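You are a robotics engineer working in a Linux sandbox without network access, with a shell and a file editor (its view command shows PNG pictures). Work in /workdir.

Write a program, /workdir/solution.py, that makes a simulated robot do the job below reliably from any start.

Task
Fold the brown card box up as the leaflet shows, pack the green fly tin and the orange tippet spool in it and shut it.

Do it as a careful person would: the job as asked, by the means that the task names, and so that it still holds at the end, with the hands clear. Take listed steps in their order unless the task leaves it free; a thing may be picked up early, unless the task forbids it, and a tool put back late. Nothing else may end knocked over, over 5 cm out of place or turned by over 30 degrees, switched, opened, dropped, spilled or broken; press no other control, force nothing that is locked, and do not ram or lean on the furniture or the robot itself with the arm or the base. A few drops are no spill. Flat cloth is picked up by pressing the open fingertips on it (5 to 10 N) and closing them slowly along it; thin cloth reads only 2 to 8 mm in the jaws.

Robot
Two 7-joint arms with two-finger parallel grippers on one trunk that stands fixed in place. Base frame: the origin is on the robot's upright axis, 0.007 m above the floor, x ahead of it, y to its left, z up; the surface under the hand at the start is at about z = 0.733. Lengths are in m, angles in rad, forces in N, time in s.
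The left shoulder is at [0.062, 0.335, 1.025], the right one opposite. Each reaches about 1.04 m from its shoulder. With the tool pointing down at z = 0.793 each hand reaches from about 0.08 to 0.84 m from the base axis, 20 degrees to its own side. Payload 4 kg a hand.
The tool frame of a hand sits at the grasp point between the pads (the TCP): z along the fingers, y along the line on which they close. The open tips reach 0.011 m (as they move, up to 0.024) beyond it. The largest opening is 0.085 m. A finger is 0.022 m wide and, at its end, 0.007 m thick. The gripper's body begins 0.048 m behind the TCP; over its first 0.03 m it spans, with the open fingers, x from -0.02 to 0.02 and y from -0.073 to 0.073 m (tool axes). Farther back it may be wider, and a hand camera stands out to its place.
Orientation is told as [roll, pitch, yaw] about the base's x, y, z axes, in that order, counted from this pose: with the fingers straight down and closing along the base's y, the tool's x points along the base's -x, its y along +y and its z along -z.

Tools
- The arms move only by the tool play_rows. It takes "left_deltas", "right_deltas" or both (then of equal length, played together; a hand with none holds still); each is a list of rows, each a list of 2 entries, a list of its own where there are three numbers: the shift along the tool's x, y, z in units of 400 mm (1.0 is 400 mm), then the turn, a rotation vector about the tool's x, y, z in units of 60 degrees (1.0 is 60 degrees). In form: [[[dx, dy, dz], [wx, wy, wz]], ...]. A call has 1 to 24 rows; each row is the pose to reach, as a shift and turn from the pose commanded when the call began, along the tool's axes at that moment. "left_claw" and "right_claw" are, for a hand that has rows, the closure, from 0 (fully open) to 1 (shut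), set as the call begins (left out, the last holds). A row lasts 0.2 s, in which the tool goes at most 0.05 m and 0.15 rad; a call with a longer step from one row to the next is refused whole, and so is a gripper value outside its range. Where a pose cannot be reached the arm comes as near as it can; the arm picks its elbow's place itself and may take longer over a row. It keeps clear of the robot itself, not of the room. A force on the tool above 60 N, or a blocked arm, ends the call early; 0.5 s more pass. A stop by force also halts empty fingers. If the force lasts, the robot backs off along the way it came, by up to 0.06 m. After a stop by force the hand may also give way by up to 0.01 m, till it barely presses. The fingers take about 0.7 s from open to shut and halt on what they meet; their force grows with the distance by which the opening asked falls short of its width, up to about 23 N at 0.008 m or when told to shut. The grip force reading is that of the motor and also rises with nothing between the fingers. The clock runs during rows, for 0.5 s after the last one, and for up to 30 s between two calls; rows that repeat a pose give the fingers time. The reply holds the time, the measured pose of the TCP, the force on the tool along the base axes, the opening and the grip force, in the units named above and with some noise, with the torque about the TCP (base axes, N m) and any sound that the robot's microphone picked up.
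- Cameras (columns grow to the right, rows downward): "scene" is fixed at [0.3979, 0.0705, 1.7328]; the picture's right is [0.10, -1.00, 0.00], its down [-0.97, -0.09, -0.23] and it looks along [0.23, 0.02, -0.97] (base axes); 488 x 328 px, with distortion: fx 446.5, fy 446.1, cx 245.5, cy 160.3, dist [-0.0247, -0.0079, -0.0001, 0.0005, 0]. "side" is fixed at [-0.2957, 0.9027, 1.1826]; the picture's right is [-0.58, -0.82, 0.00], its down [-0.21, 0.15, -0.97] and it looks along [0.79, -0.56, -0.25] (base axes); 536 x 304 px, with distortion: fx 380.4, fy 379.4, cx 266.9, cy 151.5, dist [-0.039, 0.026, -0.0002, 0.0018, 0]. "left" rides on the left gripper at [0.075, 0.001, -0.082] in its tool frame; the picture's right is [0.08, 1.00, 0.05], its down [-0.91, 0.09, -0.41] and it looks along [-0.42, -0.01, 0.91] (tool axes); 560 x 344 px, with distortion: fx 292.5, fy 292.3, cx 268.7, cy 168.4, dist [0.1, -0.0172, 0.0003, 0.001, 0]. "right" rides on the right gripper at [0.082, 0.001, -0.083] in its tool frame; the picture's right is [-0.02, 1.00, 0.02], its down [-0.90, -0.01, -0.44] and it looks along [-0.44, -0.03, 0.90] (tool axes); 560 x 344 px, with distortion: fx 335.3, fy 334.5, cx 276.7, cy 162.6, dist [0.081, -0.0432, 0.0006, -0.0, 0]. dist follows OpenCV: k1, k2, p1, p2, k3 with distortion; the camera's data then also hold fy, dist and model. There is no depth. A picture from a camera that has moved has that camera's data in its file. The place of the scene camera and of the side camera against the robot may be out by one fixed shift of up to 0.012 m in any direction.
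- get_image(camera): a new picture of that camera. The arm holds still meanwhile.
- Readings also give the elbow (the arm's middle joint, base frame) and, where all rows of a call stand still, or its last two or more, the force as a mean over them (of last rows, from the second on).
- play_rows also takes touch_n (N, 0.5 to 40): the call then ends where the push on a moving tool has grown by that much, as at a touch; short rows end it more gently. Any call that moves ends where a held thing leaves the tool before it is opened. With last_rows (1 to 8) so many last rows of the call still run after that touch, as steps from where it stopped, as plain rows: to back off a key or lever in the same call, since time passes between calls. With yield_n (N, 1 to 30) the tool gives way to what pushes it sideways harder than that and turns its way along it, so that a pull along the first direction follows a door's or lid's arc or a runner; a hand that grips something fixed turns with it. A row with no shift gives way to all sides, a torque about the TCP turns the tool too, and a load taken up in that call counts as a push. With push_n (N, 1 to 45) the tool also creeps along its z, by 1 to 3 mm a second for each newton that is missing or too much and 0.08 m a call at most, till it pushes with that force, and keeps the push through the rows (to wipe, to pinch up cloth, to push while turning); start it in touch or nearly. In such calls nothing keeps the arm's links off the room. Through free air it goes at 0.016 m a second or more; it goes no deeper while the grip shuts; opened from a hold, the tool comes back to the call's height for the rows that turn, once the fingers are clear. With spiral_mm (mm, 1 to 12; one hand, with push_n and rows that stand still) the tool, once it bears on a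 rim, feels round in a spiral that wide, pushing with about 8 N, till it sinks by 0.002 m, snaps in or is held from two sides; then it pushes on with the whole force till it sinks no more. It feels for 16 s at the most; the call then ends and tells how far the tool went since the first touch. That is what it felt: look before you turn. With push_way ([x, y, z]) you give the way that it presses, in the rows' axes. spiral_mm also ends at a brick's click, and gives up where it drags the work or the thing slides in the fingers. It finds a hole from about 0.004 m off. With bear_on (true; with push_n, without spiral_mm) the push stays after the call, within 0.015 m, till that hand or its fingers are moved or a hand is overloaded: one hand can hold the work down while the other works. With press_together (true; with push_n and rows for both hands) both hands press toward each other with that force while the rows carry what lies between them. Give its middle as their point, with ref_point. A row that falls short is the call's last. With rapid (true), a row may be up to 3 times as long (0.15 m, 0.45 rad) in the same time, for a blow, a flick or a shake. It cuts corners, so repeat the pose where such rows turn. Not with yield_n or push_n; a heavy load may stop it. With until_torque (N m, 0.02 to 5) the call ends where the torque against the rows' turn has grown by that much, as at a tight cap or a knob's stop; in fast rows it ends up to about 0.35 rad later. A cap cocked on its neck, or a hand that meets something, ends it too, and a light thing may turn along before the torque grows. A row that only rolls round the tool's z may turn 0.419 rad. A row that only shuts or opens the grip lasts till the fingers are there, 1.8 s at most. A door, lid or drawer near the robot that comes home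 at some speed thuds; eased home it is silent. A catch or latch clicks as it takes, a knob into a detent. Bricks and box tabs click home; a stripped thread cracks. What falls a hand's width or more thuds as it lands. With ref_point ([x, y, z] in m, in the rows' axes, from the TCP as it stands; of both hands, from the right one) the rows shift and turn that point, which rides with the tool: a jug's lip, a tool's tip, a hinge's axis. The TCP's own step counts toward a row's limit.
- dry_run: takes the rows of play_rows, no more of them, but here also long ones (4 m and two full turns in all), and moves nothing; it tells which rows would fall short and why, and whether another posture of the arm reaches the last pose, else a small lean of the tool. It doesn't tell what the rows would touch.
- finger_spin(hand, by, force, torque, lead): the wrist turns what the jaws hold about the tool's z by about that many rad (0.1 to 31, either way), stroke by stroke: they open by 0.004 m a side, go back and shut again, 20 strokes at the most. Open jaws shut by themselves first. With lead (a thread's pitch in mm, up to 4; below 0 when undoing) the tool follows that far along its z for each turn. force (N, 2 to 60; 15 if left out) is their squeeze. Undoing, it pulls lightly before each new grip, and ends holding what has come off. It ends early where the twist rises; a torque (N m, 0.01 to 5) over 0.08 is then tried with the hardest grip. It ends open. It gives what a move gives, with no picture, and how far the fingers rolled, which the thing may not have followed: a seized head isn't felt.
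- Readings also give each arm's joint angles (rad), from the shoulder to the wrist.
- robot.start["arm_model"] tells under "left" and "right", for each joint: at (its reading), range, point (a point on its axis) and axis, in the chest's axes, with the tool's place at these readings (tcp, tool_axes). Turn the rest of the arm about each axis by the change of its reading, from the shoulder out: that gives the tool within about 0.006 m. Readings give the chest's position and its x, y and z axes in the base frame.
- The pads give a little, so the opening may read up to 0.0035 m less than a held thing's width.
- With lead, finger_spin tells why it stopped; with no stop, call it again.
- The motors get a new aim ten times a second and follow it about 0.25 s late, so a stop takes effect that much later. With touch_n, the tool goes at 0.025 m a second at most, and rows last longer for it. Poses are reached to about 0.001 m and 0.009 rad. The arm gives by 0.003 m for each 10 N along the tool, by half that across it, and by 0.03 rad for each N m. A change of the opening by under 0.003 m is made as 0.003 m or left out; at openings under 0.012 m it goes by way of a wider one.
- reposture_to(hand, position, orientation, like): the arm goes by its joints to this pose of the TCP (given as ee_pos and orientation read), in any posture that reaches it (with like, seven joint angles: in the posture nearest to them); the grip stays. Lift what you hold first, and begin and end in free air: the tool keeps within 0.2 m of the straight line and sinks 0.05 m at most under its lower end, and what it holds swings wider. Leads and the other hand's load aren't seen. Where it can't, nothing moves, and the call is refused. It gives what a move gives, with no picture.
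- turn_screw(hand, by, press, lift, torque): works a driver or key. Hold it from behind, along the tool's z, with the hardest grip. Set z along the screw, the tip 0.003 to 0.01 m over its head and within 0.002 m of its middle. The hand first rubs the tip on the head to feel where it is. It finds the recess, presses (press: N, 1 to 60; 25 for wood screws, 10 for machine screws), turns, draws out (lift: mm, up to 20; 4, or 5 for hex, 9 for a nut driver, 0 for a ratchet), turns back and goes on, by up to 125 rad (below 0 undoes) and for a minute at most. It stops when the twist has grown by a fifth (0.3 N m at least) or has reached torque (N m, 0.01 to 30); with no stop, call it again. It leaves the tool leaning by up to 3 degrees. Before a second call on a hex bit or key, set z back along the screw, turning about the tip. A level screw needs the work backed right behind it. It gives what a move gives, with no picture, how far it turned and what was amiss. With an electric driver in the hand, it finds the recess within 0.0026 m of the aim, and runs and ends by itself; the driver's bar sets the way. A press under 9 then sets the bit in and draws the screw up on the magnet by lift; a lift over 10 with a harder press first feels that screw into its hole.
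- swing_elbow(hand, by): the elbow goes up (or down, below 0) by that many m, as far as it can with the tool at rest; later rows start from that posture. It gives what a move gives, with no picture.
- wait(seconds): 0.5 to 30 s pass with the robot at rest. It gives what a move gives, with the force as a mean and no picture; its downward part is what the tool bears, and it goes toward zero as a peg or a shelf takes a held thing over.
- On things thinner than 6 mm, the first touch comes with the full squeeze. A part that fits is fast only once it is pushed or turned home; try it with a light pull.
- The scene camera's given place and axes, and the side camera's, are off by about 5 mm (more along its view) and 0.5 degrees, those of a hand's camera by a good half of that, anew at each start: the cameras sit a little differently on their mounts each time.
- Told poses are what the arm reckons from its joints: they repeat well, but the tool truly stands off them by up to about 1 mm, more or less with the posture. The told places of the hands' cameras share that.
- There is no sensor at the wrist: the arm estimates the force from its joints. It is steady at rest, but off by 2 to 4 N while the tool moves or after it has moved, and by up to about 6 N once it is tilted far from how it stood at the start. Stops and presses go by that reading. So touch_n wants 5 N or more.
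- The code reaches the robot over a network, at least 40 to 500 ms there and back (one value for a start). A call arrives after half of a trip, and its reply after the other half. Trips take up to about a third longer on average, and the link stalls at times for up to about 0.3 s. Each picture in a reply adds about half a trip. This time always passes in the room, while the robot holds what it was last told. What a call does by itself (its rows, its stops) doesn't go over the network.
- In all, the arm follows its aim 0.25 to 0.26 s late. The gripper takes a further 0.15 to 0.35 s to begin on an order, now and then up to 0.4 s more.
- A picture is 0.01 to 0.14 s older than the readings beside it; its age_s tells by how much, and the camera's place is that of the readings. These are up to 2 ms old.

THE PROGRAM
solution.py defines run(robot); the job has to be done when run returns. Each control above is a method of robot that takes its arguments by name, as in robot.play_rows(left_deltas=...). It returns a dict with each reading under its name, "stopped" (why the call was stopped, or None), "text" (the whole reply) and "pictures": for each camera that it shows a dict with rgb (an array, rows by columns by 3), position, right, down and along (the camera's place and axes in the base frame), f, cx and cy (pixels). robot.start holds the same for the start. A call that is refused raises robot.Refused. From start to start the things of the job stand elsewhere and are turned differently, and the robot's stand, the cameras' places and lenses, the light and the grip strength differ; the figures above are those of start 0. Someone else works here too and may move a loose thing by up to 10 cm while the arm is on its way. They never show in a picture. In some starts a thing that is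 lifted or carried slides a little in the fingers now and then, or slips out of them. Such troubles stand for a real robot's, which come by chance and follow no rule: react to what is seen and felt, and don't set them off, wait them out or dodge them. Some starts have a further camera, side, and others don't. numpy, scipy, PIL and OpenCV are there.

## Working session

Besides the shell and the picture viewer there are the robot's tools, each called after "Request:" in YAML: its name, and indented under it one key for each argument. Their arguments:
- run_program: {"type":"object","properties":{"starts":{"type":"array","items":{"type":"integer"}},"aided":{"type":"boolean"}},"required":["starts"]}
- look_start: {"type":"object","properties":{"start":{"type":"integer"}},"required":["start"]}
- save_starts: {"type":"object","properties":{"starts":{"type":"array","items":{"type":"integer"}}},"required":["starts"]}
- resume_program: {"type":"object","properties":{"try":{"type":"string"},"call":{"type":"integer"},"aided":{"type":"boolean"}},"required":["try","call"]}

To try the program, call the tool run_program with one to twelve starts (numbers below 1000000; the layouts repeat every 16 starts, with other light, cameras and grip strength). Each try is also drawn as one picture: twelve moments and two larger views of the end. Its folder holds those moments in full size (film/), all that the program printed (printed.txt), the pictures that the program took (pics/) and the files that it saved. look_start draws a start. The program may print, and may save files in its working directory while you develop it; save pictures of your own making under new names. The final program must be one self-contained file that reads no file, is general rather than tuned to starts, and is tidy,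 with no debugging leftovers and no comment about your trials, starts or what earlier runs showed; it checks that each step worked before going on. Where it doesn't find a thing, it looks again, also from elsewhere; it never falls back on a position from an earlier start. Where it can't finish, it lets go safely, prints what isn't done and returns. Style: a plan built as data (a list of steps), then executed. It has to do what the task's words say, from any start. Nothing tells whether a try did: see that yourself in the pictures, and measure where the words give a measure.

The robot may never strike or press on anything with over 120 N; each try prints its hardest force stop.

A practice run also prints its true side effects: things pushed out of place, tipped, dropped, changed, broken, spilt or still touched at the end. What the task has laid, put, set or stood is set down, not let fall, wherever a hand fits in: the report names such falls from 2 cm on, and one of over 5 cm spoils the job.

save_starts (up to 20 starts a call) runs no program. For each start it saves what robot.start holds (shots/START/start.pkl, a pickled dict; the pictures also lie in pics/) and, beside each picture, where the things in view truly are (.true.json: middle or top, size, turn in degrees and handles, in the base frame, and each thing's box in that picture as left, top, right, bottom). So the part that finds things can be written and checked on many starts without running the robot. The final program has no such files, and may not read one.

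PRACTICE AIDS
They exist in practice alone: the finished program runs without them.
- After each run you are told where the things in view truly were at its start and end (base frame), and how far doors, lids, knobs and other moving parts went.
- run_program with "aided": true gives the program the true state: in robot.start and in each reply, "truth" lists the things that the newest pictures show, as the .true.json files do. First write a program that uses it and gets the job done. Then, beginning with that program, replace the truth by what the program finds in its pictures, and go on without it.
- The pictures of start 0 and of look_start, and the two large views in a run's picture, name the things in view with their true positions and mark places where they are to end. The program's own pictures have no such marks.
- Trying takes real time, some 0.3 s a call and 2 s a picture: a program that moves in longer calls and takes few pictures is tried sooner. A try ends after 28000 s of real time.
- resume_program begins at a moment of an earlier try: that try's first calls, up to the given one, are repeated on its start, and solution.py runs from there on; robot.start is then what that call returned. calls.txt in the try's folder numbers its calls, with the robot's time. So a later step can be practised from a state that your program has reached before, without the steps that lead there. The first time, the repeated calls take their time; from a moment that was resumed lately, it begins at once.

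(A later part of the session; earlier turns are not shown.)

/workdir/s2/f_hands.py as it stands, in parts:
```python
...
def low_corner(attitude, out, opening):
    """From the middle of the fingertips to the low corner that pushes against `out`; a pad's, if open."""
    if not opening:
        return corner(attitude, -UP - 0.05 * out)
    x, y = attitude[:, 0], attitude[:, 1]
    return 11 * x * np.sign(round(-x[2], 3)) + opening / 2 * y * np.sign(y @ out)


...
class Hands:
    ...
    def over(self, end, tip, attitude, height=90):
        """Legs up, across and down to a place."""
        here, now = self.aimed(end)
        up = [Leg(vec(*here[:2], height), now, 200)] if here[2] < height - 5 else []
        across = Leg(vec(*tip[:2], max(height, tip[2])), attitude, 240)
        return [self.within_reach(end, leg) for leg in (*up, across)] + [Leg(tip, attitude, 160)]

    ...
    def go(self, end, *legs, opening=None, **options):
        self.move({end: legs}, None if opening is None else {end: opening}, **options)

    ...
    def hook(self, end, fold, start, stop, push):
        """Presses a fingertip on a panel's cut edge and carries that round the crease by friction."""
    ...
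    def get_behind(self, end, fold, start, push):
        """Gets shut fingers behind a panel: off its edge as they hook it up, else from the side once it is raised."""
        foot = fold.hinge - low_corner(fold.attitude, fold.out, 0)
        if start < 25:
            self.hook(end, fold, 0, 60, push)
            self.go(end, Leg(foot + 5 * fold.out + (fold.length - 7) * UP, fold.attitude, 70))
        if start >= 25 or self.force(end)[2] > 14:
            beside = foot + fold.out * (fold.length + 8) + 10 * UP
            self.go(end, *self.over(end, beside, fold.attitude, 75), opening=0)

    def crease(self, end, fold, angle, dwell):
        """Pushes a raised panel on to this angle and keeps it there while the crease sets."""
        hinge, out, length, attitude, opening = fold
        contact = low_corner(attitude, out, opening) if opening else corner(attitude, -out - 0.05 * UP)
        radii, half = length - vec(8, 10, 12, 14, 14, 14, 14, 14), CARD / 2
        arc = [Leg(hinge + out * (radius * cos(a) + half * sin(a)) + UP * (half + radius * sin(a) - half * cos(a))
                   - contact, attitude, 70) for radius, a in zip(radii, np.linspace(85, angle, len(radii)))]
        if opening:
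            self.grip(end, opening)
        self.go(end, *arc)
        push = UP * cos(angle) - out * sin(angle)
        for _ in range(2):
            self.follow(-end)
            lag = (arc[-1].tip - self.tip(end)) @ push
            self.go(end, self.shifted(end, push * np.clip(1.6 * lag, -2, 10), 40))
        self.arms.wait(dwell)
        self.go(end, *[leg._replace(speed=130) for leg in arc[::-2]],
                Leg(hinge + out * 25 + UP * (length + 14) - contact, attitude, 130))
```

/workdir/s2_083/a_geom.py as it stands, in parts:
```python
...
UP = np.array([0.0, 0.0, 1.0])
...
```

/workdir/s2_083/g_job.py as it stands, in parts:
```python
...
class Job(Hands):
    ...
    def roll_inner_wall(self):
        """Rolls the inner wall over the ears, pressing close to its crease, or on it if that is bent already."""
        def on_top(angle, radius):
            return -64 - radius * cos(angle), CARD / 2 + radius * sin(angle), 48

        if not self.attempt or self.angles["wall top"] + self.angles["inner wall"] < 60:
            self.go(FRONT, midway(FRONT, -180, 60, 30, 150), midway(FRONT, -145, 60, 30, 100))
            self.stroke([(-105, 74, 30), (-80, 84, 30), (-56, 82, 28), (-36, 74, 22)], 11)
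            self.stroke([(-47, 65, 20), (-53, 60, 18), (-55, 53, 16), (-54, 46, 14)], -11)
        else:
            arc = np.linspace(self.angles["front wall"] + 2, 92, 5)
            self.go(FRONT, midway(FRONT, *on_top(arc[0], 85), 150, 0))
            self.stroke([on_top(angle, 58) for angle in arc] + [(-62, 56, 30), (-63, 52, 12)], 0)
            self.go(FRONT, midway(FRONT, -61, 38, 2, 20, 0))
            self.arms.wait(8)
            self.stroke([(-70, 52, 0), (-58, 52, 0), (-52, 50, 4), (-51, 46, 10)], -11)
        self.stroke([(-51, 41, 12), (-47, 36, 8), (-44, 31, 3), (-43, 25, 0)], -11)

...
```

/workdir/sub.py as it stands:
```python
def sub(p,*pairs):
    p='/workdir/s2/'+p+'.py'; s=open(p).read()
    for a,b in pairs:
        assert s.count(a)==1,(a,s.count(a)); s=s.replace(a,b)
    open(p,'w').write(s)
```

Request:
resume_program:
  try: "084_start92"
  call: 200
  aided: true

```text
start 92: the program ran to its end; ended at 494 s after 92 calls; force stops 0; side effects: none; picture: runs/085_start92/film.png
truly, at the start (base frame, m): brown card box middle [0.487, 0.263, 0.744], turned 163.0 degrees; green fly tin middle [0.521, 0.589, 0.751], turned 91.0 degrees; brown card box inside top [0.487, 0.262, 0.745], turned 163.0 degrees; orange tippet spool middle [0.611, -0.15, 0.751], turned -93.0 degrees; brown card box lid flap middle [0.412, 0.014, 0.744], turned to -0.0 degrees (shut 90.0, open 0.0); brown card box lid middle [0.436, 0.093, 0.744], turned to -0.0 degrees (shut 90.0, open 0.0); brown card box right lid wing middle [0.332, 0.12, 0.744], turned to 0.0 degrees (shut 90.0, open 0.0); brown card box left lid wing middle [0.538, 0.059, 0.744], turned to 0.0 degrees (shut 90.0, open 0.0); brown card box inner wall middle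 [0.531, 0.41, 0.744], turned to 0.0 degrees (shut 90.0, open 0.0); brown card box back wall middle [0.461, 0.175, 0.744], turned to -0.0 degrees (shut 90.0, open 0.0); brown card box wall top middle [0.522, 0.381, 0.744], turned to -0.0 degrees (shut 90.0, open 0.0); brown card box right back ear middle [0.347, 0.211, 0.744], turned to 0.0 degrees (shut 90.0, open 0.0); brown card box front wall middle [0.513, 0.351, 0.744], turned to -0.0 degrees (shut 90.0, open 0.0); brown card box left back ear middle [0.575, 0.143, 0.744], turned to 0.0 degrees (shut 90.0, open 0.0); brown card box right front ear middle [0.399, 0.384, 0.744], turned to -0.0 degrees (shut 90.0, open 0.0); brown card box left front ear middle [0.627, 0.316, 0.744], turned to -0.0 degrees (shut 90.0, open 0.0)
truly, at the end (base frame, m): brown card box middle [0.467, 0.217, 0.744], turned 179.0 degrees; green fly tin middle [0.521, 0.589, 0.751], turned 91.0 degrees; brown card box inside top [0.467, 0.215, 0.745], turned 179.0 degrees; orange tippet spool middle [0.611, -0.15, 0.751], turned -93.0 degrees; brown card box wall top middle [0.468, 0.278, 0.799], turned to 94.6 degrees (shut 90.0, open 0.0); brown card box front wall middle [0.468, 0.281, 0.772], turned to 89.5 degrees (shut 90.0, open 0.0); brown card box lid flap middle [0.465, -0.033, 0.763], turned to 56.4 degrees (shut 90.0, open 0.0); brown card box inner wall middle [0.468, 0.274, 0.771], turned to 84.6 degrees (shut 90.0, open 0.0); brown card box left front ear middle [0.53, 0.277, 0.771], turned to 89.6 degrees (shut 90.0, open 0.0); brown card box right front ear middle [0.406, 0.278, 0.771], turned to 89.6 degrees (shut 90.0, open 0.0); brown card box lid middle [0.465, 0.039, 0.744], turned to 0.0 degrees (shut 90.0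, open 0.0); brown card box right lid wing middle [0.38, 0.037, 0.764], turned to 94.7 degrees (shut 90.0, open 0.0); brown card box left lid wing middle [0.551, 0.035, 0.764], turned to 94.2 degrees (shut 90.0, open 0.0); brown card box left side middle [0.559, 0.216, 0.772], turned to 89.8 degrees (shut 90.0, open 0.0); brown card box right side middle [0.376, 0.218, 0.772], turned to 89.9 degrees (shut 90.0, open 0.0); brown card box back wall middle [0.466, 0.125, 0.744], turned to -0.0 degrees (shut 90.0, open 0.0)
truly, parts that move: brown card box lid flap turns from 90 (shut) to 0 (open) degrees: -0 at the start, -0 to 103.1 on the way, 56.4 at the end; brown card box lid turns from 90 (shut) to 0 (open) degrees: -0 at the start, -0.1 to 0.1 on the way, 0 at the end; brown card box right lid wing turns from 90 (shut) to 0 (open) degrees: 0 at the start, 0 to 161.3 on the way, 94.7 at the end; brown card box left lid wing turns from 90 (shut) to 0 (open) degrees: 0 at the start, 0 to 161.7 on the way, 94.2 at the end; brown card box inner wall turns from 90 (shut) to 0 (open) degrees: 0 at the start, 0 to 108.4 on the way, 84.6 at the end; brown card box back wall turns from 90 (shut) to 0 (open) degrees: -0 at the start, -0.1 to 1 on the way, -0 at the end; brown card box wall top turns from 90 (shut) to 0 (open) degrees: -0 at the start, -1 to 97.1 on the way, 94.6 at the end; brown card box right back ear turns from 90 (shut) to 0 (open) degrees: 0 at the start, -29.2 to 149.7 on the way, 87.8 at the end
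```

```bash
cd /workdir && grep -E "^==|get_behind|crease" runs/085_start92/log.txt | cut -c1-120
```

```text
== 10 far wing up (call 200)
#212 383s get_behind: B[-105.3 190.1 47.7]f[-7 2 8] box[-1.3 -0.6 -0.7 -0.3] FWi=73 
#213 385s get_behind: B[-147.8 188.3 13.7]f[-1 -0 3] FWi=35 
#214 386s crease: B[-135.5 188.5 23.5]f[-5 1 1] FWi=42 
#215 387s crease: B[-125.8 188.6 30.0]f[-5 0 4] FWi=58 
#216 388s crease: B[-117.7 188.4 34.0]f[-6 -1 3] FWi=69 
#217 389s crease: B[-109.4 188.4 36.8]f[-5 0 -2] FWi=80 
#218 390s crease: B[-99.5 189.0 43.4]f[-4 1 -0] FWi=90 
#219 391s crease: B[-92.7 188.1 41.9]f[-5 0 4] FWi=99 
#220 392s crease: B[-85.6 188.5 37.8]f[-3 1 3] FWi=109 
#221 392s crease: B[-80.3 188.3 34.7]f[-3 2 2] FWi=118 
#222 393s crease: B[-75.0 188.3 30.5]f[-3 -0 1] FWi=126 
#223 394s crease: B[-70.2 188.2 26.8]f[-3 1 4] FWi=136 
#224 395s crease: B[-66.0 188.4 21.6]f[-4 0 6] FWi=148 
#225 396s crease: B[-62.8 188.2 15.5]f[-3 1 5] FWi=161 
#226 397s crease: 
#227 398s crease: 
#228 406s crease: B[-64.1 187.9 16.3]f[-2 2 5] FWi=159 
#229 407s crease: B[-119.0 188.7 62.6]f[-1 0 2] FWi=94 
== 11 near wing up (call 233)
#244 431s get_behind: B[102.0 187.8 48.0]f[6 2 13] NW=76 
#245 432s crease: 
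#246 433s crease: B[93.1 188.2 44.9]f[1 2 8] NW=91 
#247 434s crease: B[83.4 187.8 44.0]f[-0 2 13] NW=103 
#248 435s crease: B[75.6 187.8 40.6]f[-3 2 14] NW=116 
#249 436s crease: B[70.4 187.5 36.2]f[-4 2 11] NW=126 
#250 436s crease: B[72.0 188.5 26.0]f[1 2 3] NW=134 
#251 437s crease: B[67.5 188.2 21.2]f[1 1 3] NW=147 
#252 438s crease: B[64.7 188.1 16.0]f[0 0 6] NW=158 
#253 439s crease: B[63.8 188.4 14.7]f[0 1 4] NW=161 
#254 440s crease: 
#255 448s crease: 
#256 450s crease: B[120.4 188.5 63.8]f[-1 2 0] NW=95 
== 12 flap up (call 260)
#271 472s get_behind: B[1.4 255.7 37.1]f[-1 2 1] flap=81 
#272 474s get_behind: B[0.4 303.0 9.4]f[0 2 2] flap=40 
#273 475s crease: B[0.7 288.0 19.2]f[1 0 -0] 
#274 476s crease: B[0.5 278.9 24.4]f[-1 3 1] flap=48 
#275 476s crease: B[1.1 270.7 28.4]f[-0 4 1] flap=60 
#276 477s crease: B[0.6 263.3 32.6]f[-1 4 1] flap=70 
#277 478s crease: B[0.9 253.8 38.2]f[-1 5 0] flap=83 
#278 479s crease: B[0.3 251.3 37.6]f[-0 4 4] flap=86 
#279 480s crease: B[0.7 250.4 35.0]f[-1 4 4] 
#280 481s crease: B[0.4 249.3 33.7]f[-0 4 3] flap=88 
#281 482s crease: flap=90 
#282 483s crease: B[0.3 247.0 33.4]f[-2 3 2] flap=92 
#283 484s crease: B[0.3 245.7 33.2]f[-3 3 3] flap=94 
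#284 485s crease: B[0.4 244.4 33.3]f[-3 4 4] flap=96 
#285 486s crease: B[0.2 240.7 32.1]f[-1 5 5] flap=103 
#286 487s crease: B[0.2 242.3 32.3]f[-2 3 4] flap=100 
#287 488s crease: 
#288 490s crease: B[0.4 273.1 59.8]f[-2 -0 3] flap=56 
```

```bash
cd /workdir && python3 - <<'E'
from sub import sub
s=open('s2/f_hands.py').read()
a=s.index('        """Gets shut fingers behind a panel: off'); b=s.index('    def crease')
s=s[:a]+'''        """Gets shut fingers behind a panel, which is first hooked up and let go if it lies flat."""
        if start < 25:
            self.hook(end, fold, 0, 70, push)
        beside = fold.hinge + fold.out * (fold.length + 8) + 10 * UP - low_corner(fold.attitude, fold.out, 0)
        self.go(end, *self.over(end, beside, fold.attitude, 75), opening=0)

'''+s[b:]
open('s2/f_hands.py','w').write(s)
sub('g_job',('[(-47, 65, 20), (-53, 60, 18), (-55, 53, 16), (-54, 46, 14)]','[(-47, 65, 20), (-52, 60, 18), (-53, 53, 16), (-52, 46, 14)]'),
('[(-51, 41, 12), (-47','[(-50, 41, 12), (-47'))
E
./B; python3 fake.py 0 2>&1 | tail -3
```

```text
-- 0 t=635 calls=324
```

Request:
run_program:
  starts: [76,85,9,31]
  aided: true

```text
start 76: the program ran to its end; ended at 709 s after 369 calls; force stops 0; side effects: none; picture: runs/086_start76/film.png
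truly, at the start (base frame, m): brown card box middle [0.487, 0.263, 0.744], turned 163.0 degrees; green fly tin middle [0.521, 0.589, 0.751], turned 91.0 degrees; brown card box inside top [0.487, 0.262, 0.745], turned 163.0 degrees; orange tippet spool middle [0.611, -0.15, 0.751], turned -93.0 degrees; orange t-shirt middle [0.671, -0.455, 0.77], its own corners (two of the hem, then the upper outer ends) [[0.604, -0.337, 0.744], [0.671, -0.555, 0.744], [0.761, -0.434, 0.746], [0.7, -0.371, 0.743]], the middle of its top edge [0.752, -0.466, 0.755], 18% lying open; brown card box inner wall middle [0.531, 0.41, 0.744], turned to 0.0 degrees (shut 90.0, open 0.0); brown card box right front ear middle [0.399, 0.384, 0.744], turned to -0.0 degrees (shut 90.0, open 0.0); brown card box wall top middle [0.522, 0.381, 0.744], turned to -0.0 degrees (shut 90.0, open 0.0); brown card box front wall middle [0.513, 0.351, 0.744], turned to -0.0 degrees (shut 90.0, open 0.0); brown card box right side middle [0.373, 0.297, 0.744], turned to -0.0 degrees (shut 90.0, open 0.0); folded blue t-shirt middle [0.701, -0.723, 0.773], turned -81.0 degrees; brown card box left front ear middle [0.627, 0.316, 0.744], turned to -0.0 degrees (shut 90.0, open 0.0); folded blue t-shirt middle [0.709, -0.729, 0.752]
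truly, at the end (base frame, m): brown card box middle [0.471, 0.187, 0.744], turned -180.0 degrees; green fly tin middle [0.518, 0.182, 0.754], turned 91.0 degrees; brown card box inside top [0.471, 0.185, 0.745], turned -180.0 degrees; orange tippet spool middle [0.444, 0.184, 0.754], turned -93.0 degrees; brown card box wall top middle [0.471, 0.248, 0.799], turned to 94.0 degrees (shut 90.0, open 0.0); brown card box front wall middle [0.471, 0.251, 0.772], turned to 89.5 degrees (shut 90.0, open 0.0); brown card box lid flap middle [0.471, 0.239, 0.777], turned to 87.9 degrees (shut 90.0, open 0.0); brown card box back wall middle [0.471, 0.121, 0.772], turned to 87.7 degrees (shut 90.0, open 0.0); brown card box inner wall middle [0.471, 0.244, 0.771], turned to 85.2 degrees (shut 90.0, open 0.0); brown card box right front ear middle [0.409, 0.248, 0.772], turned to 89.6 degrees (shut 90.0, open 0.0); brown card box left front ear middle [0.533, 0.248, 0.772], turned to 89.6 degrees (shut 90.0, open 0.0); brown card box right back ear middle [0.409, 0.126, 0.772], turned to 89.5 degrees (shut 90.0, open 0.0); brown card box left back ear middle [0.533, 0.126, 0.772], turned to 89.5 degrees (shut 90.0, open 0.0); brown card box lid middle [0.471, 0.179, 0.799], turned to 91.8 degrees (shut 90.0, open 0.0); brown card box right lid wing middle [0.385, 0.183, 0.779], turned to 92.7 degrees (shut 90.0, open 0.0); brown card box left lid wing middle [0.558, 0.183, 0.779], turned to 91.2 degrees (shut 90.0, open 0.0)
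truly, parts that move: brown card box inner wall turns from 90 (shut) to 0 (open) degrees: 0 at the start, 0 to 109.1 on the way, 85.2 at the end; brown card box right front ear turns from 90 (shut) to 0 (open) degrees: -0 at the start, -24.7 to 152.9 on the way, 89.6 at the end; brown card box wall top turns from 90 (shut) to 0 (open) degrees: -0 at the start, -3.2 to 97 on the way, 94 at the end; brown card box front wall turns from 90 (shut) to 0 (open) degrees: -0 at the start, -0 to 90.6 on the way, 89.5 at the end; brown card box right side turns from 90 (shut) to 0 (open) degrees: -0 at the start, -0 to 145.1 on the way, 89.7 at the end; brown card box left front ear turns from 90 (shut) to 0 (open) degrees: -0 at the start, -27.9 to 152.3 on the way, 89.6 at the end; brown card box right back ear turns from 90 (shut) to 0 (open) degrees: 0 at the start, -24.6 to 149.9 on the way, 89.5 at the end; brown card box left side turns from 90 (shut) to 0 (open) degrees: -0 at the start, -0 to 146.8 on the way, 89.8 at the end

start 85: the program ran to its end; ended at 737 s after 401 calls; force stops 0; side effects: none; picture: runs/086_start85/film.png
truly, at the start (base frame, m): brown card box middle [0.547, -0.087, 0.748], turned 157.0 degrees; green fly tin middle [0.64, 0.277, 0.754], turned 83.0 degrees; brown card box inside top [0.547, -0.089, 0.749], turned 157.0 degrees; orange tippet spool middle [0.57, -0.399, 0.754], turned -111.0 degrees; brown card box left lid wing middle [0.576, -0.296, 0.748], turned to 0.0 degrees (shut 90.0, open 0.0); brown card box lid flap middle [0.447, -0.327, 0.748], turned to -0.0 degrees (shut 90.0, open 0.0); brown card box lid middle [0.479, -0.252, 0.748], turned to -0.0 degrees (shut 90.0, open 0.0); brown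 card box right front ear middle [0.472, 0.042, 0.748], turned to -0.0 degrees (shut 90.0, open 0.0); brown card box inner wall middle [0.607, 0.054, 0.748], turned to -0.0 degrees (shut 90.0, open 0.0); brown card box wall top middle [0.595, 0.026, 0.748], turned to -0.0 degrees (shut 90.0, open 0.0); brown card box front wall middle [0.583, -0.002, 0.748], turned to -0.0 degrees (shut 90.0, open 0.0); brown card box back wall middle [0.512, -0.172, 0.748], turned to -0.0 degrees (shut 90.0, open 0.0); brown card box left back ear middle [0.622, -0.216, 0.748], turned to 0.0 degrees (shut 90.0, open 0.0); brown card box right lid wing middle [0.379, -0.213, 0.748], turned to 0.0 degrees (shut 90.0, open 0.0); brown card box right side middle [0.437, -0.041, 0.748], turned to -0.0 degrees (shut 90.0, open 0.0); brown card box right back ear middle [0.403, -0.124, 0.748], turned to 0.0 degrees (shut 90.0, open 0.0)
truly, at the end (base frame, m): brown card box middle [0.483, -0.059, 0.748], turned -175.0 degrees; green fly tin middle [0.526, -0.059, 0.757], turned 96.0 degrees; brown card box inside top [0.483, -0.061, 0.749], turned -175.0 degrees; orange tippet spool middle [0.455, -0.065, 0.757], turned -112.0 degrees; brown card box wall top middle [0.477, 0.002, 0.803], turned to 91.6 degrees (shut 90.0, open 0.0); brown card box front wall middle [0.477, 0.005, 0.776], turned to 89.5 degrees (shut 90.0, open 0.0); brown card box lid flap middle [0.478, -0.006, 0.781], turned to 87.7 degrees (shut 90.0, open 0.0); brown card box back wall middle [0.488, -0.124, 0.776], turned to 87.7 degrees (shut 90.0, open 0.0); brown card box inner wall middle [0.478, -0.002, 0.776], turned to 87.6 degrees (shut 90.0, open 0.0); brown card box right front ear middle [0.415, -0.004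, 0.776], turned to 89.6 degrees (shut 90.0, open 0.0); brown card box left front ear middle [0.539, 0.007, 0.776], turned to 89.6 degrees (shut 90.0, open 0.0); brown card box right back ear middle [0.426, -0.125, 0.776], turned to 89.5 degrees (shut 90.0, open 0.0); brown card box left back ear middle [0.55, -0.115, 0.776], turned to 89.5 degrees (shut 90.0, open 0.0); brown card box lid middle [0.483, -0.066, 0.803], turned to 92.0 degrees (shut 90.0, open 0.0); brown card box right lid wing middle [0.398, -0.07, 0.783], turned to 95.1 degrees (shut 90.0, open 0.0); brown card box left lid wing middle [0.567, -0.056, 0.783], turned to 96.4 degrees (shut 90.0, open 0.0)
truly, parts that move: brown card box left lid wing turns from 90 (shut) to 0 (open) degrees: 0 at the start, 0 to 162.6 on the way, 96.4 at the end; brown card box lid flap turns from 90 (shut) to 0 (open) degrees: -0 at the start, -0 to 114 on the way, 87.7 at the end; brown card box lid turns from 90 (shut) to 0 (open) degrees: -0 at the start, -0.1 to 92 on the way, 92 at the end; brown card box right front ear turns from 90 (shut) to 0 (open) degrees: -0 at the start, -27.9 to 152.8 on the way, 89.6 at the end; brown card box inner wall turns from 90 (shut) to 0 (open) degrees: -0 at the start, -0 to 108.6 on the way, 87.6 at the end; brown card box wall top turns from 90 (shut) to 0 (open) degrees: -0 at the start, -1.2 to 97.1 on the way, 91.6 at the end; brown card box front wall turns from 90 (shut) to 0 (open) degrees: -0 at the start, -0 to 90.5 on the way, 89.5 at the end; brown card box back wall turns from 90 (shut) to 0 (open) degrees: -0 at the start, -0 to 90.5 on the way, 87.7 at the end

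start 9: the program ran to its end; ended at 663 s after 372 calls; force stops 0; side effects: none; picture: runs/086_start9/film.png
truly, at the start (base frame, m): brown card box middle [0.493, -0.05, 0.745], turned -166.0 degrees; green fly tin middle [0.67, 0.271, 0.751], turned 158.0 degrees; brown card box inside top [0.493, -0.052, 0.747], turned -166.0 degrees; orange tippet spool middle [0.591, -0.373, 0.752], turned -91.0 degrees; brown card box lid middle [0.535, -0.224, 0.745], turned to -0.0 degrees (shut 90.0, open 0.0); brown card box right lid wing middle [0.432, -0.252, 0.745], turned to 0.0 degrees (shut 90.0, open 0.0); brown card box lid flap middle [0.555, -0.303, 0.745], turned to -0.0 degrees (shut 90.0, open 0.0); brown card box back wall middle [0.515, -0.14, 0.745], turned to -0.0 degrees (shut 90.0, open 0.0); brown card box right back ear middle [0.399, -0.166, 0.745], turned to 0.0 degrees (shut 90.0, open 0.0); brown card box inner wall middle [0.457, 0.098, 0.745], turned to 0.0 degrees (shut 90.0, open 0.0); brown card box wall top middle [0.464, 0.069, 0.745], turned to -0.0 degrees (shut 90.0, open 0.0); brown card box left lid wing middle [0.64, -0.201, 0.745], turned to 0.0 degrees (shut 90.0, open 0.0); brown card box front wall middle [0.471, 0.039, 0.745], turned to -0.0 degrees (shut 90.0, open 0.0); brown card box left back ear middle [0.63, -0.11, 0.745], turned to 0.0 degrees (shut 90.0, open 0.0); brown card box right side middle [0.377, -0.079, 0.745], turned to -0.0 degrees (shut 90.0, open 0.0); brown card box right front ear middle [0.356, 0.009, 0.745], turned to -0.0 degrees (shut 90.0, open 0.0)
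truly, at the end (base frame, m): brown card box middle [0.497, 0.078, 0.745], turned -179.0 degrees; green fly tin middle [0.541, 0.075, 0.754], turned -88.0 degrees; brown card box inside top [0.497, 0.077, 0.747], turned -179.0 degrees; orange tippet spool middle [0.471, 0.075, 0.755], turned -92.0 degrees; brown card box wall top middle [0.495, 0.139, 0.8], turned to 93.9 degrees (shut 90.0, open 0.0); brown card box front wall middle [0.495, 0.143, 0.773], turned to 89.5 degrees (shut 90.0, open 0.0); brown card box lid flap middle [0.496, 0.131, 0.779], turned to 88.0 degrees (shut 90.0, open 0.0); brown card box back wall middle [0.498, 0.013, 0.773], turned to 87.7 degrees (shut 90.0, open 0.0); brown card box inner wall middle [0.496, 0.135, 0.773], turned to 85.3 degrees (shut 90.0, open 0.0); brown card box right front ear middle [0.433, 0.138, 0.773], turned to 89.6 degrees (shut 90.0, open 0.0); brown card box left front ear middle [0.558, 0.14, 0.773], turned to 89.6 degrees (shut 90.0, open 0.0); brown card box left back ear middle [0.56, 0.019, 0.773], turned to 89.5 degrees (shut 90.0, open 0.0); brown card box lid middle [0.497, 0.071, 0.801], turned to 91.7 degrees (shut 90.0, open 0.0); brown card box right back ear middle [0.436, 0.016, 0.773], turned to 89.5 degrees (shut 90.0, open 0.0); brown card box left lid wing middle [0.583, 0.076, 0.781], turned to 92.2 degrees (shut 90.0, open 0.0); brown card box right lid wing middle [0.411, 0.073, 0.781], turned to 93.0 degrees (shut 90.0, open 0.0)
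truly, parts that move: brown card box lid turns from 90 (shut) to 0 (open) degrees: -0 at the start, -0.1 to 91.7 on the way, 91.7 at the end; brown card box right lid wing turns from 90 (shut) to 0 (open) degrees: 0 at the start, 0 to 164.6 on the way, 93 at the end; brown card box lid flap turns from 90 (shut) to 0 (open) degrees: -0 at the start, -0 to 113.4 on the way, 88 at the end; brown card box back wall turns from 90 (shut) to 0 (open) degrees: -0 at the start, -0.1 to 90.5 on the way, 87.7 at the end; brown card box right back ear turns from 90 (shut) to 0 (open) degrees: 0 at the start, -27.9 to 150.7 on the way, 89.5 at the end; brown card box inner wall turns from 90 (shut) to 0 (open) degrees: 0 at the start, 0 to 109 on the way, 85.3 at the end; brown card box wall top turns from 90 (shut) to 0 (open) degrees: -0 at the start, -1.3 to 97.3 on the way, 93.9 at the end; brown card box left lid wing turns from 90 (shut) to 0 (open) degrees: 0 at the start, 0 to 163.1 on the way, 92.2 at the end

start 31: the program ran to its end; ended at 636 s after 372 calls; force stops 0; side effects: none; picture: runs/086_start31/film.png
truly, at the start (base frame, m): brown card box middle [0.599, -0.155, 0.746], turned 128.0 degrees; green fly tin middle [0.783, 0.121, 0.752], turned -67.0 degrees; brown card box inside top [0.598, -0.156, 0.747], turned 128.0 degrees; orange tippet spool middle [0.7, -0.493, 0.753], turned -88.0 degrees; brown card box left lid wing middle [0.524, -0.352, 0.746], turned to 0.0 degrees (shut 90.0, open 0.0); brown card box right front ear middle [0.596, -0.006, 0.746], turned to -0.0 degrees (shut 90.0, open 0.0); brown card box left back ear middle [0.603, -0.305, 0.746], turned to 0.0 degrees (shut 90.0, open 0.0); brown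 card box lid middle [0.46, -0.266, 0.746], turned to -0.0 degrees (shut 90.0, open 0.0); brown card box back wall middle [0.528, -0.212, 0.746], turned to -0.0 degrees (shut 90.0, open 0.0); brown card box lid flap middle [0.396, -0.317, 0.746], turned to 0.0 degrees (shut 90.0, open 0.0); brown card box right side middle [0.525, -0.062, 0.746], turned to 0.0 degrees (shut 90.0, open 0.0); brown card box left side middle [0.674, -0.249, 0.746], turned to -0.0 degrees (shut 90.0, open 0.0); brown card box right lid wing middle [0.391, -0.184, 0.746], turned to 0.0 degrees (shut 90.0, open 0.0); brown card box right back ear middle [0.455, -0.118, 0.746], turned to 0.0 degrees (shut 90.0, open 0.0); brown card box front wall middle [0.671, -0.098, 0.746], turned to -0.0 degrees (shut 90.0, open 0.0); brown card box wall top middle [0.696, -0.079, 0.746], turned to -0.0 degrees (shut 90.0, open 0.0)
truly, at the end (base frame, m): brown card box middle [0.581, -0.046, 0.746], turned 172.0 degrees; green fly tin middle [0.626, -0.053, 0.755], turned 82.0 degrees; brown card box inside top [0.581, -0.047, 0.747], turned 172.0 degrees; orange tippet spool middle [0.553, -0.043, 0.756], turned -177.0 degrees; brown card box wall top middle [0.59, 0.015, 0.801], turned to 90.0 degrees (shut 90.0, open 0.0); brown card box lid flap middle [0.589, 0.007, 0.78], turned to 88.4 degrees (shut 90.0, open 0.0); brown card box front wall middle [0.59, 0.018, 0.773], turned to 89.5 degrees (shut 90.0, open 0.0); brown card box back wall middle [0.572, -0.11, 0.773], turned to 87.6 degrees (shut 90.0, open 0.0); brown card box inner wall middle [0.589, 0.011, 0.774], turned to 89.3 degrees (shut 90.0, open 0.0); brown card box left front ear middle [0.651, 0.006, 0.773], turned to 89.6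 degrees (shut 90.0, open 0.0); brown card box right front ear middle [0.528, 0.024, 0.773], turned to 89.6 degrees (shut 90.0, open 0.0); brown card box right back ear middle [0.511, -0.097, 0.773], turned to 89.5 degrees (shut 90.0, open 0.0); brown card box lid middle [0.58, -0.053, 0.802], turned to 91.2 degrees (shut 90.0, open 0.0); brown card box left back ear middle [0.634, -0.115, 0.773], turned to 89.5 degrees (shut 90.0, open 0.0); brown card box right lid wing middle [0.496, -0.037, 0.782], turned to 92.7 degrees (shut 90.0, open 0.0); brown card box left lid wing middle [0.666, -0.062, 0.782], turned to 92.8 degrees (shut 90.0, open 0.0)
truly, parts that move: brown card box left lid wing turns from 90 (shut) to 0 (open) degrees: 0 at the start, 0 to 160.5 on the way, 92.8 at the end; brown card box right front ear turns from 90 (shut) to 0 (open) degrees: -0 at the start, -25.9 to 151 on the way, 89.6 at the end; brown card box left back ear turns from 90 (shut) to 0 (open) degrees: 0 at the start, -27.9 to 149.1 on the way, 89.5 at the end; brown card box lid turns from 90 (shut) to 0 (open) degrees: -0 at the start, -0.1 to 91.2 on the way, 91.2 at the end; brown card box back wall turns from 90 (shut) to 0 (open) degrees: -0 at the start, -0 to 90.5 on the way, 87.6 at the end; brown card box lid flap turns from 90 (shut) to 0 (open) degrees: 0 at the start, 0 to 112.7 on the way, 88.4 at the end; brown card box right side turns from 90 (shut) to 0 (open) degrees: 0 at the start, 0 to 145.6 on the way, 90 at the end; brown card box left side turns from 90 (shut) to 0 (open) degrees: -0 at the start, -0 to 146.9 on the way, 90 at the end
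```

```bash
cd /workdir && ./S 086; for d in runs/086_*; do echo $d; grep -E "square_sides: ." $d/log.txt | tail -1 | cut -c25-140; grep -B1 -A1 get_behind $d/log.txt | grep -v '^--' | cut -d: -f2 | sed 's/ F\[[^]]*\]f\[[^]]*\]//' | paste - - - | cut -c1-190; grep stroke $d/log.txt | sed -n 5,10p | cut -c18-100; done
```

```text
-- 086_start31: [8] !! share 0.88; [17] DONE; [17] real 808; 
   looks/step: 1:3 
-- 086_start76: [17] DONE; [17] real 891; 
   looks/step: 11:2 
-- 086_start85: [17] DONE; [17] real 930; 
   looks/step: 1:2 11:2 12:2 
-- 086_start9: [1] !! share 0.93; [17] DONE; [17] real 891; 
   looks/step: 11:2 
runs/086_start31
F[-117.6 -0.2 120.6]f[-2 -3 -0] B[118.3 0.8 119.8]f[2 -1 -1] FS=88 NS=87 
 B[-96.7 190.1 50.5]f[-2 3 2] FWi=84 	 B[-148.2 187.8 15.0]f[2 0 -1] box[2.9 -1.5 -1.2 -0.6] FWi=40 	 B[-62.9 187.5 17.4]f[3 -2 3] FWi=155 
 B[100.4 187.5 48.9]f[8 1 6] NW=77 	 B[148.7 187.7 15.1]f[2 -0 -2] NW=36 	 B[62.8 187.3 17.1]f[3 1 2] NW=158 
 B[0.9 256.1 46.7]f[5 4 6] flap=82 	 B[0.8 302.8 10.5]f[3 1 -2] flap=38 	 B[0.0 243.2 34.8]f[2 4 0] flap=101 
 F[-0.3 -38.9 69.6]f[-1 -4 4] WT=42 
 F[-0.6 -38.3 68.1]f[-2 1 7] WT=45 
 F[-0.7 -39.5 62.8]f[1 1 11] FW=88 WT=64 IW=25 NFE=89 
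 F[-0.6 -38.8 54.7]f[-1 1 10] WT=92 IW=23 FS=89 NS=89 
 F[-1.1 -37.1 51.6]f[-0 -2 11] WT=97 IW=25 FS=90 NS=90 
 F[-1.6 -32.4 44.4]f[1 1 11] IW=34 
runs/086_start76
F[-117.3 -0.3 119.6]f[-0 2 0] B[118.0 0.4 120.0]f[0 0 0] FS=88 NS=87 
 B[-98.8 190.9 49.6]f[-3 3 6] FWi=79 	 B[-148.6 188.2 15.1]f[2 -0 2] box[-1.4 -0.4 -0.7 -0.7] FWi=38 	 B[-62.7 188.1 17.0]f[1 -0 4] FWi=158 
 B[95.8 188.5 47.5]f[1 0 0] 	 B[148.5 188.6 14.2]f[-0 0 1] box[-1.8 -0.4 -0.7 0.1] 	 B[63.9 188.6 15.2]f[0 0 1] 
 B[100.3 188.4 45.6]f[3 1 -1] NW=82 	 B[149.4 187.7 14.2]f[1 0 0] box[-2.2 -1.5 -0.7 0.1] NW=40 	 B[61.8 187.9 15.1]f[1 -0 4] NW=160 
 B[0.2 254.5 46.5]f[3 4 9] flap=83 	 B[0.3 302.9 11.1]f[1 -0 -0] flap=40 	 B[-0.0 244.1 34.7]f[-1 3 2] flap=99 
 F[-0.8 -39.6 71.2]f[1 -4 5] WT=29 FFE=93 NFE=94 
 F[-0.7 -39.8 69.4]f[1 3 12] WT=34 FFE=90 NFE=91 
 F[-0.6 -40.8 60.0]f[1 2 9] FW=85 WT=68 
 F[-0.5 -38.8 53.0]f[-0 2 9] FW=87 WT=85 IW=40 NS=88 
 F[-0.6 -37.1 48.1]f[1 3 10] WT=89 IW=45 FS=89 
 F[-0.3 -33.4 39.8]f[-0 3 5] B[0.5 41.2 6.0]f[2 6 26] WT=96 FS=90 NS=90 
runs/086_start85
F[-116.8 0.6 119.4]f[1 2 -0] B[118.2 0.3 121.1]f[-1 0 1] FS=90 NS=88 
 B[-101.1 188.1 50.5]f[-4 1 4] FWi=76 	 B[-148.7 188.1 14.3]f[1 0 3] box[-3.5 -0.3 -0.3 -0.4] FWi=36 	 B[-63.2 187.9 16.3]f[-2 1 6] FWi=161 
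 B[85.4 187.1 48.3]f[2 2 2] 	 B[148.5 187.5 15.1]f[1 0 2] box[-2.8 -0.2 -0.3 -0.1] 	 B[63.4 187.5 16.2]f[-1 1 3] 
 B[94.7 187.5 50.1]f[6 2 10] NW=83 	 B[148.0 187.5 14.8]f[-0 1 2] NW=40 	 B[61.8 188.1 15.2]f[2 1 8] NW=161 
 B[0.1 255.9 43.3]f[2 3 -1] 	 B[-0.0 301.5 11.1]f[0 1 2] 	 B[-0.1 241.6 33.2]f[1 3 2] 
 B[0.6 253.2 42.1]f[2 5 -0] box[-2.2 0.6 -0.3 -0.0] flap=87 	 B[-0.2 301.3 11.4]f[-1 1 4] flap=42 	 B[-0.6 242.5 35.1]f[0 6 5] flap=102 
 F[-1.0 -38.7 71.2]f[-0 -3 4] WT=32 
 F[-0.9 -38.5 70.4]f[1 2 10] WT=34 
 F[-1.0 -40.3 61.6]f[1 2 8] FW=85 WT=66 
 F[-1.0 -38.5 55.0]f[1 2 9] FW=87 WT=84 IW=35 NS=89 
 F[-0.8 -36.1 49.3]f[1 3 9] WT=96 NS=90 
 F[-0.7 -32.4 43.1]f[1 5 8] FW=88 IW=39 
runs/086_start9
F[-118.3 -0.4 120.4]f[1 2 2] B[117.4 0.1 119.8]f[2 0 -1] FS=88 NS=88 
 B[-100.0 188.8 49.9]f[-3 2 2] FWi=78 	 B[-148.7 187.9 15.8]f[2 2 0] FWi=37 	 B[-63.6 187.6 17.3]f[2 2 4] FWi=156 
 B[96.4 187.8 47.1]f[2 1 -0] 	 B[148.7 187.5 14.6]f[2 1 -3] box[-3.0 0.4 0.2 0.0] 	 B[63.7 187.5 16.6]f[1 1 -2] 
 B[96.4 187.9 46.4]f[4 1 -0] NW=86 	 B[148.5 186.8 14.8]f[1 2 0] box[-4.9 -0.3 0.2 -0.0] NW=42 	 B[61.7 187.7 15.2]f[3 -1 3] NW=159 
 B[-0.9 255.9 46.7]f[3 4 7] flap=82 	 B[-0.9 301.9 10.7]f[-0 -1 -1] flap=39 	 B[-1.3 242.8 34.9]f[3 3 2] flap=102 
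 F[-1.1 -39.6 70.8]f[-0 -5 7] WT=36 
 F[-1.0 -39.6 69.7]f[3 2 14] WT=39 
 F[-0.9 -41.7 60.3]f[0 1 9] FW=84 WT=76 IW=31 FFE=89 
 F[-1.3 -39.2 54.0]f[3 3 10] FW=88 WT=93 FS=89 NS=89 
 F[-1.6 -36.7 49.6]f[-0 2 12] WT=97 IW=35 FS=90 NS=90 
 F[-1.5 -33.3 42.2]f[1 3 9] IW=42 
```

```bash
cd /workdir && for r in 086_start76 086_start85 086_start9; do ./V $r 11 | grep -E "hook|bear|hold" | sed -n 1,16p | cut -c11-125; echo; done; ./V 086_start85 12 | grep -E "hook|bear" | cut -c11-125 | head -6; for n in 047 048 049 052 065 073 084; do echo $n $(./S $n | grep looks | grep -o -E " 1[012]:[0-9]"); done; cat hk.py
```

```text
hold: F[-24.6 181.3 4.7]f[4 -2 19] 
bear: F[-24.6 181.4 4.6]f[1 -2 28] 
hook: B[129.4 188.2 5.9]f[1 3 8] 
hook: B[147.2 188.5 3.7]f[0 1 1] 
hook: B[138.8 188.2 4.2]f[7 0 2] 
bear: F[-24.6 181.3 4.7]f[-9 -1 24] B[138.1 188.7 4.1]f[13 1 5] 
bear: F[-23.1 181.6 4.7]f[-10 -1 24] 
hook: B[134.0 189.2 18.2]f[14 0 2] box[-0.1 0.3 -0.7 0.1] NW=18 
hook: F[-21.9 181.8 4.5]f[-8 -0 25] B[115.0 188.6 32.5]f[1 0 0] NW=8 
hook: F[-21.9 182.0 4.5]f[4 -3 28] B[95.8 188.5 47.5]f[1 0 0] 
hold: F[-24.4 181.8 4.6]f[3 -1 17] 
bear: F[-24.3 181.8 4.5]f[2 -3 29] 
hook: B[129.4 188.0 6.0]f[0 0 9] NW=-0 
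hook: B[147.8 188.2 3.4]f[0 -0 0] NW=6 
hook: B[144.1 188.3 2.5]f[13 -1 4] 
bear: F[-24.8 182.0 4.7]f[-10 -1 24] B[144.2 188.4 2.6]f[19 -1 6] 

hold: F[-24.8 181.3 4.9]f[1 -2 13] 
bear: F[-24.9 181.6 4.8]f[2 -6 23] 
bear: F[-25.0 181.6 4.8]f[0 -7 27] 
hook: B[128.4 187.2 6.4]f[-2 1 12] 
hook: B[147.3 186.7 4.8]f[-0 3 4] 
hook: B[137.6 187.0 4.6]f[7 3 2] 
bear: F[-25.0 181.7 4.8]f[-8 -4 25] B[134.9 186.2 5.6]f[11 1 5] 
bear: F[-23.9 182.1 4.8]f[-9 -2 24] B[123.5 187.5 6.5]f[-0 1 8] 
bear: B[116.3 187.3 6.2]f[3 2 7] 
hook: F[-21.8 182.8 5.0]f[-8 -1 23] B[112.6 187.1 20.0]f[-0 1 -1] box[0.2 1.3 -0.3 -0.1] 
hook: B[104.5 186.8 34.6]f[1 -0 -1] 
hook: F[-21.8 182.8 4.9]f[3 -5 26] B[85.4 187.1 48.3]f[2 2 2] 
hold: F[-24.8 181.2 5.0]f[1 -2 13] 
bear: F[-24.9 181.5 5.0]f[1 -6 23] 
bear: F[-24.9 181.5 4.9]f[1 -8 28] 
hook: B[127.7 188.2 6.3]f[-1 0 12] 

hold: F[-24.0 180.9 5.1]f[4 -4 19] 
bear: F[-24.1 180.9 5.0]f[1 -7 26] 
hook: B[127.5 188.0 6.0]f[3 2 8] 
hook: B[146.4 188.0 3.7]f[1 -1 0] 
hook: B[139.0 188.0 3.8]f[10 3 1] 
bear: F[-24.0 180.8 5.4]f[-9 -3 22] B[138.7 188.1 3.8]f[13 2 2] 
bear: 
bear: F[-21.3 181.3 5.3]f[-10 -2 23] 
hook: B[134.8 187.8 18.2]f[15 4 -1] NW=18 
hook: F[-20.0 181.9 5.2]f[-8 -1 23] B[115.6 187.9 33.3]f[2 1 -1] box[1.0 1.5 0.2 0.0] NW=4 
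hook: F[-20.0 182.0 5.0]f[4 -6 26] B[96.4 187.8 47.1]f[2 1 -0] 
hold: F[-24.1 181.8 5.2]f[3 -3 17] 
bear: F[-24.1 181.7 5.2]f[1 -4 26] 
hook: B[127.9 187.1 6.2]f[3 1 7] NW=-0 
hook: B[146.3 187.2 3.4]f[1 2 -0] NW=4 
hook: B[138.9 188.0 3.5]f[9 4 1] 

bear: F[0.1 157.8 4.6]f[2 -6 23] 
bear: F[0.1 157.8 4.7]f[1 -8 29] 
hook: B[0.1 281.2 2.1]f[1 2 7] 
hook: B[0.4 299.4 -0.2]f[-1 1 2] 
hook: B[-0.3 295.7 0.5]f[0 15 2] 
bear: F[0.0 157.9 4.5]f[3 -12 30] 
047
048 11:2 11:3
049 10:2 11:3 11:2
052 11:2 12:2
065 11:2
073 10:2 11:2
084
import re,glob,sys,numpy as np
from collections import defaultdict
R=defaultdict(list)
for d in sorted(sum((glob.glob(f'runs/{n}_*') for n in sys.argv[1:]),[])):
    L=open(d+'/log.txt').read().split('\n'); step=None; cur={}; seq=[]; dz=0
    for l in L:
        if l.startswith('=='): step=' '.join(l.split()[2:4])
        m=re.match(r'\s+seen-true \[(\S+) (\S+) (\S+)',l)
        if m: dz=float(m[3])
        if l.startswith('#'):
            for h,p,f in re.findall(r'([FB])\[([^\]]*)\]f\[([^\]]*)\]',l): cur[h]=np.array((p+' '+f).split(),float)
            seq.append((l.split()[2],step,dict(cur),l,dz))
    for i,(tag,step,c,l,dz) in enumerate(seq):
        if tag=='hook:' and seq[i-1][0] in('bear:','hold:') and seq[i+1][0]=='hook:' and seq[i+2][0]=='hook:':
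            h='F' if step.startswith('front') else 'B'
            if c[h][2]>10: continue
            k=i+3
            while seq[k][0]=='bear:': k+=1
            ok=bool(re.search(r' (NS|FS|IW|NW|FW|FL\w*|\w+)=([1-4]\d)\b',seq[k][3]+seq[k+1][3]))
            a,b,e,g=(seq[j][2][h] for j in (i,i+1,i+2,k-1))
            R[step].append((ok,a[2]+dz,a[5],b[2]+dz,b[5],e[2]+dz,g[2]+dz,b[2]-a[2],d[5:]))
print('probe z, f, down z, f, push z, borne z, down-probe')
for s,r in R.items():
    A=np.array([x[1:8] for x in r if x[0]]); print(s,len(A),'mean',A.mean(0).round(1),'max',A.max(0).round(1))
    for x in r:
        if not x[0]: print('   MISS',np.round(x[1:8],1),x[8])
```

```bash
cd /workdir && ./F && cp solution.py final_087.py && cp -r s2 s2_087; diff final_076.py solution.py
```

```text
unused ['across', 'at_wing', 'carried', 'cost', 'draw', 'flaws', 'leg', 'merit', 'misses', 'on_top', 'path_cost', 'place_cost', 'pushing', 'room', 'run', 'spanning', 'succeeds', 'unpack', 'views_from']
918c918
<         """Gets shut fingers behind a panel, which is hooked up first if it lies flat."""
---
>         """Gets shut fingers behind a panel, which is first hooked up and let go if it lies flat."""
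920,923c920,922
<             self.hook(end, fold, 0, 60, push)
<         else:
<             beside = fold.hinge + fold.out * (fold.length + 8) + 10 * UP - low_corner(fold.attitude, fold.out, 0)
<             self.go(end, *self.over(end, beside, fold.attitude, 75), opening=0)
---
>             self.hook(end, fold, 0, 70, push)
>         beside = fold.hinge + fold.out * (fold.length + 8) + 10 * UP - low_corner(fold.attitude, fold.out, 0)
>         self.go(end, *self.over(end, beside, fold.attitude, 75), opening=0)
1184c1183
<         self.hold(-end, (side * 54, -end * 30), 20)
---
>         self.hold(-end, (side * 52 - 2, -end * 30), 20)
1226a1226,1242
>     def square_sides(self):
>         """Squeezes the sides upright, since a side that leans out lifts its ear into the inner wall's way."""
>         def leg(end, x, z, speed):
>             return Leg(vec(end * x, 0, z), leaning(end, 20), speed)
> 
>         ends = (FRONT, BACK)
>         self.move({end: [leg(end, 122, 110, 200), leg(end, 122, 50, 130), leg(end, 99, 50, 25)] for end in ends})
>         self.arms.wait(3)
>         self.move({end: [leg(end, 112, 50, 25), leg(end, 118, 120, 150)] for end in ends})
> 
>     def stroke(self, places, ahead):
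>         """Takes an edge of the front hand's fingertips through rows of (y, z, lean), unless the card jams."""
>         for place in places:
>             self.go(FRONT, midway(FRONT, *place, 50 if ahead > 0 else 40, ahead))
>             if self.force(FRONT)[2] > 36:
>                 raise Hitch("the inner wall jams")
> 
1228,1234c1244,1259
<         """Rolls the inner wall over the ears, pressing close to its crease."""
<         self.go(FRONT, midway(FRONT, -180, 60, 30, 150), midway(FRONT, -145, 60, 30, 100))
<         for place in [(-105, 74, 30), (-80, 84, 30), (-56, 82, 28), (-36, 74, 22)]:
<             self.go(FRONT, midway(FRONT, *place, 50))
<         for place in [(-47, 65, 20), (-53, 60, 18), (-55, 53, 16), (-54, 46, 14), (-51, 41, 12), (-47, 36, 8),
<                       (-44, 31, 3), (-43, 25, 0)]:
<             self.go(FRONT, midway(FRONT, *place, 40, -11))
---
>         """Rolls the inner wall over the ears, pressing close to its crease, or on it if that is bent already."""
>         def on_top(angle, radius):
>             return -64 - radius * cos(angle), CARD / 2 + radius * sin(angle), 48
> 
>         if not self.attempt or self.angles["wall top"] + self.angles["inner wall"] < 60:
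>             self.go(FRONT, midway(FRONT, -180, 60, 30, 150), midway(FRONT, -145, 60, 30, 100))
>             self.stroke([(-105, 74, 30), (-80, 84, 30), (-56, 82, 28), (-36, 74, 22)], 11)
>             self.stroke([(-47, 65, 20), (-52, 60, 18), (-53, 53, 16), (-52, 46, 14)], -11)
>         else:
>             arc = np.linspace(self.angles["front wall"] + 2, 92, 5)
>             self.go(FRONT, midway(FRONT, *on_top(arc[0], 85), 150, 0))
>             self.stroke([on_top(angle, 58) for angle in arc] + [(-62, 56, 30), (-63, 52, 12)], 0)
>             self.go(FRONT, midway(FRONT, -61, 38, 2, 20, 0))
>             self.arms.wait(8)
>             self.stroke([(-70, 52, 0), (-58, 52, 0), (-52, 50, 4), (-51, 46, 10)], -11)
>         self.stroke([(-50, 41, 12), (-47, 36, 8), (-44, 31, 3), (-43, 25, 0)], -11)
1266a1292
>         self.square_sides()
```

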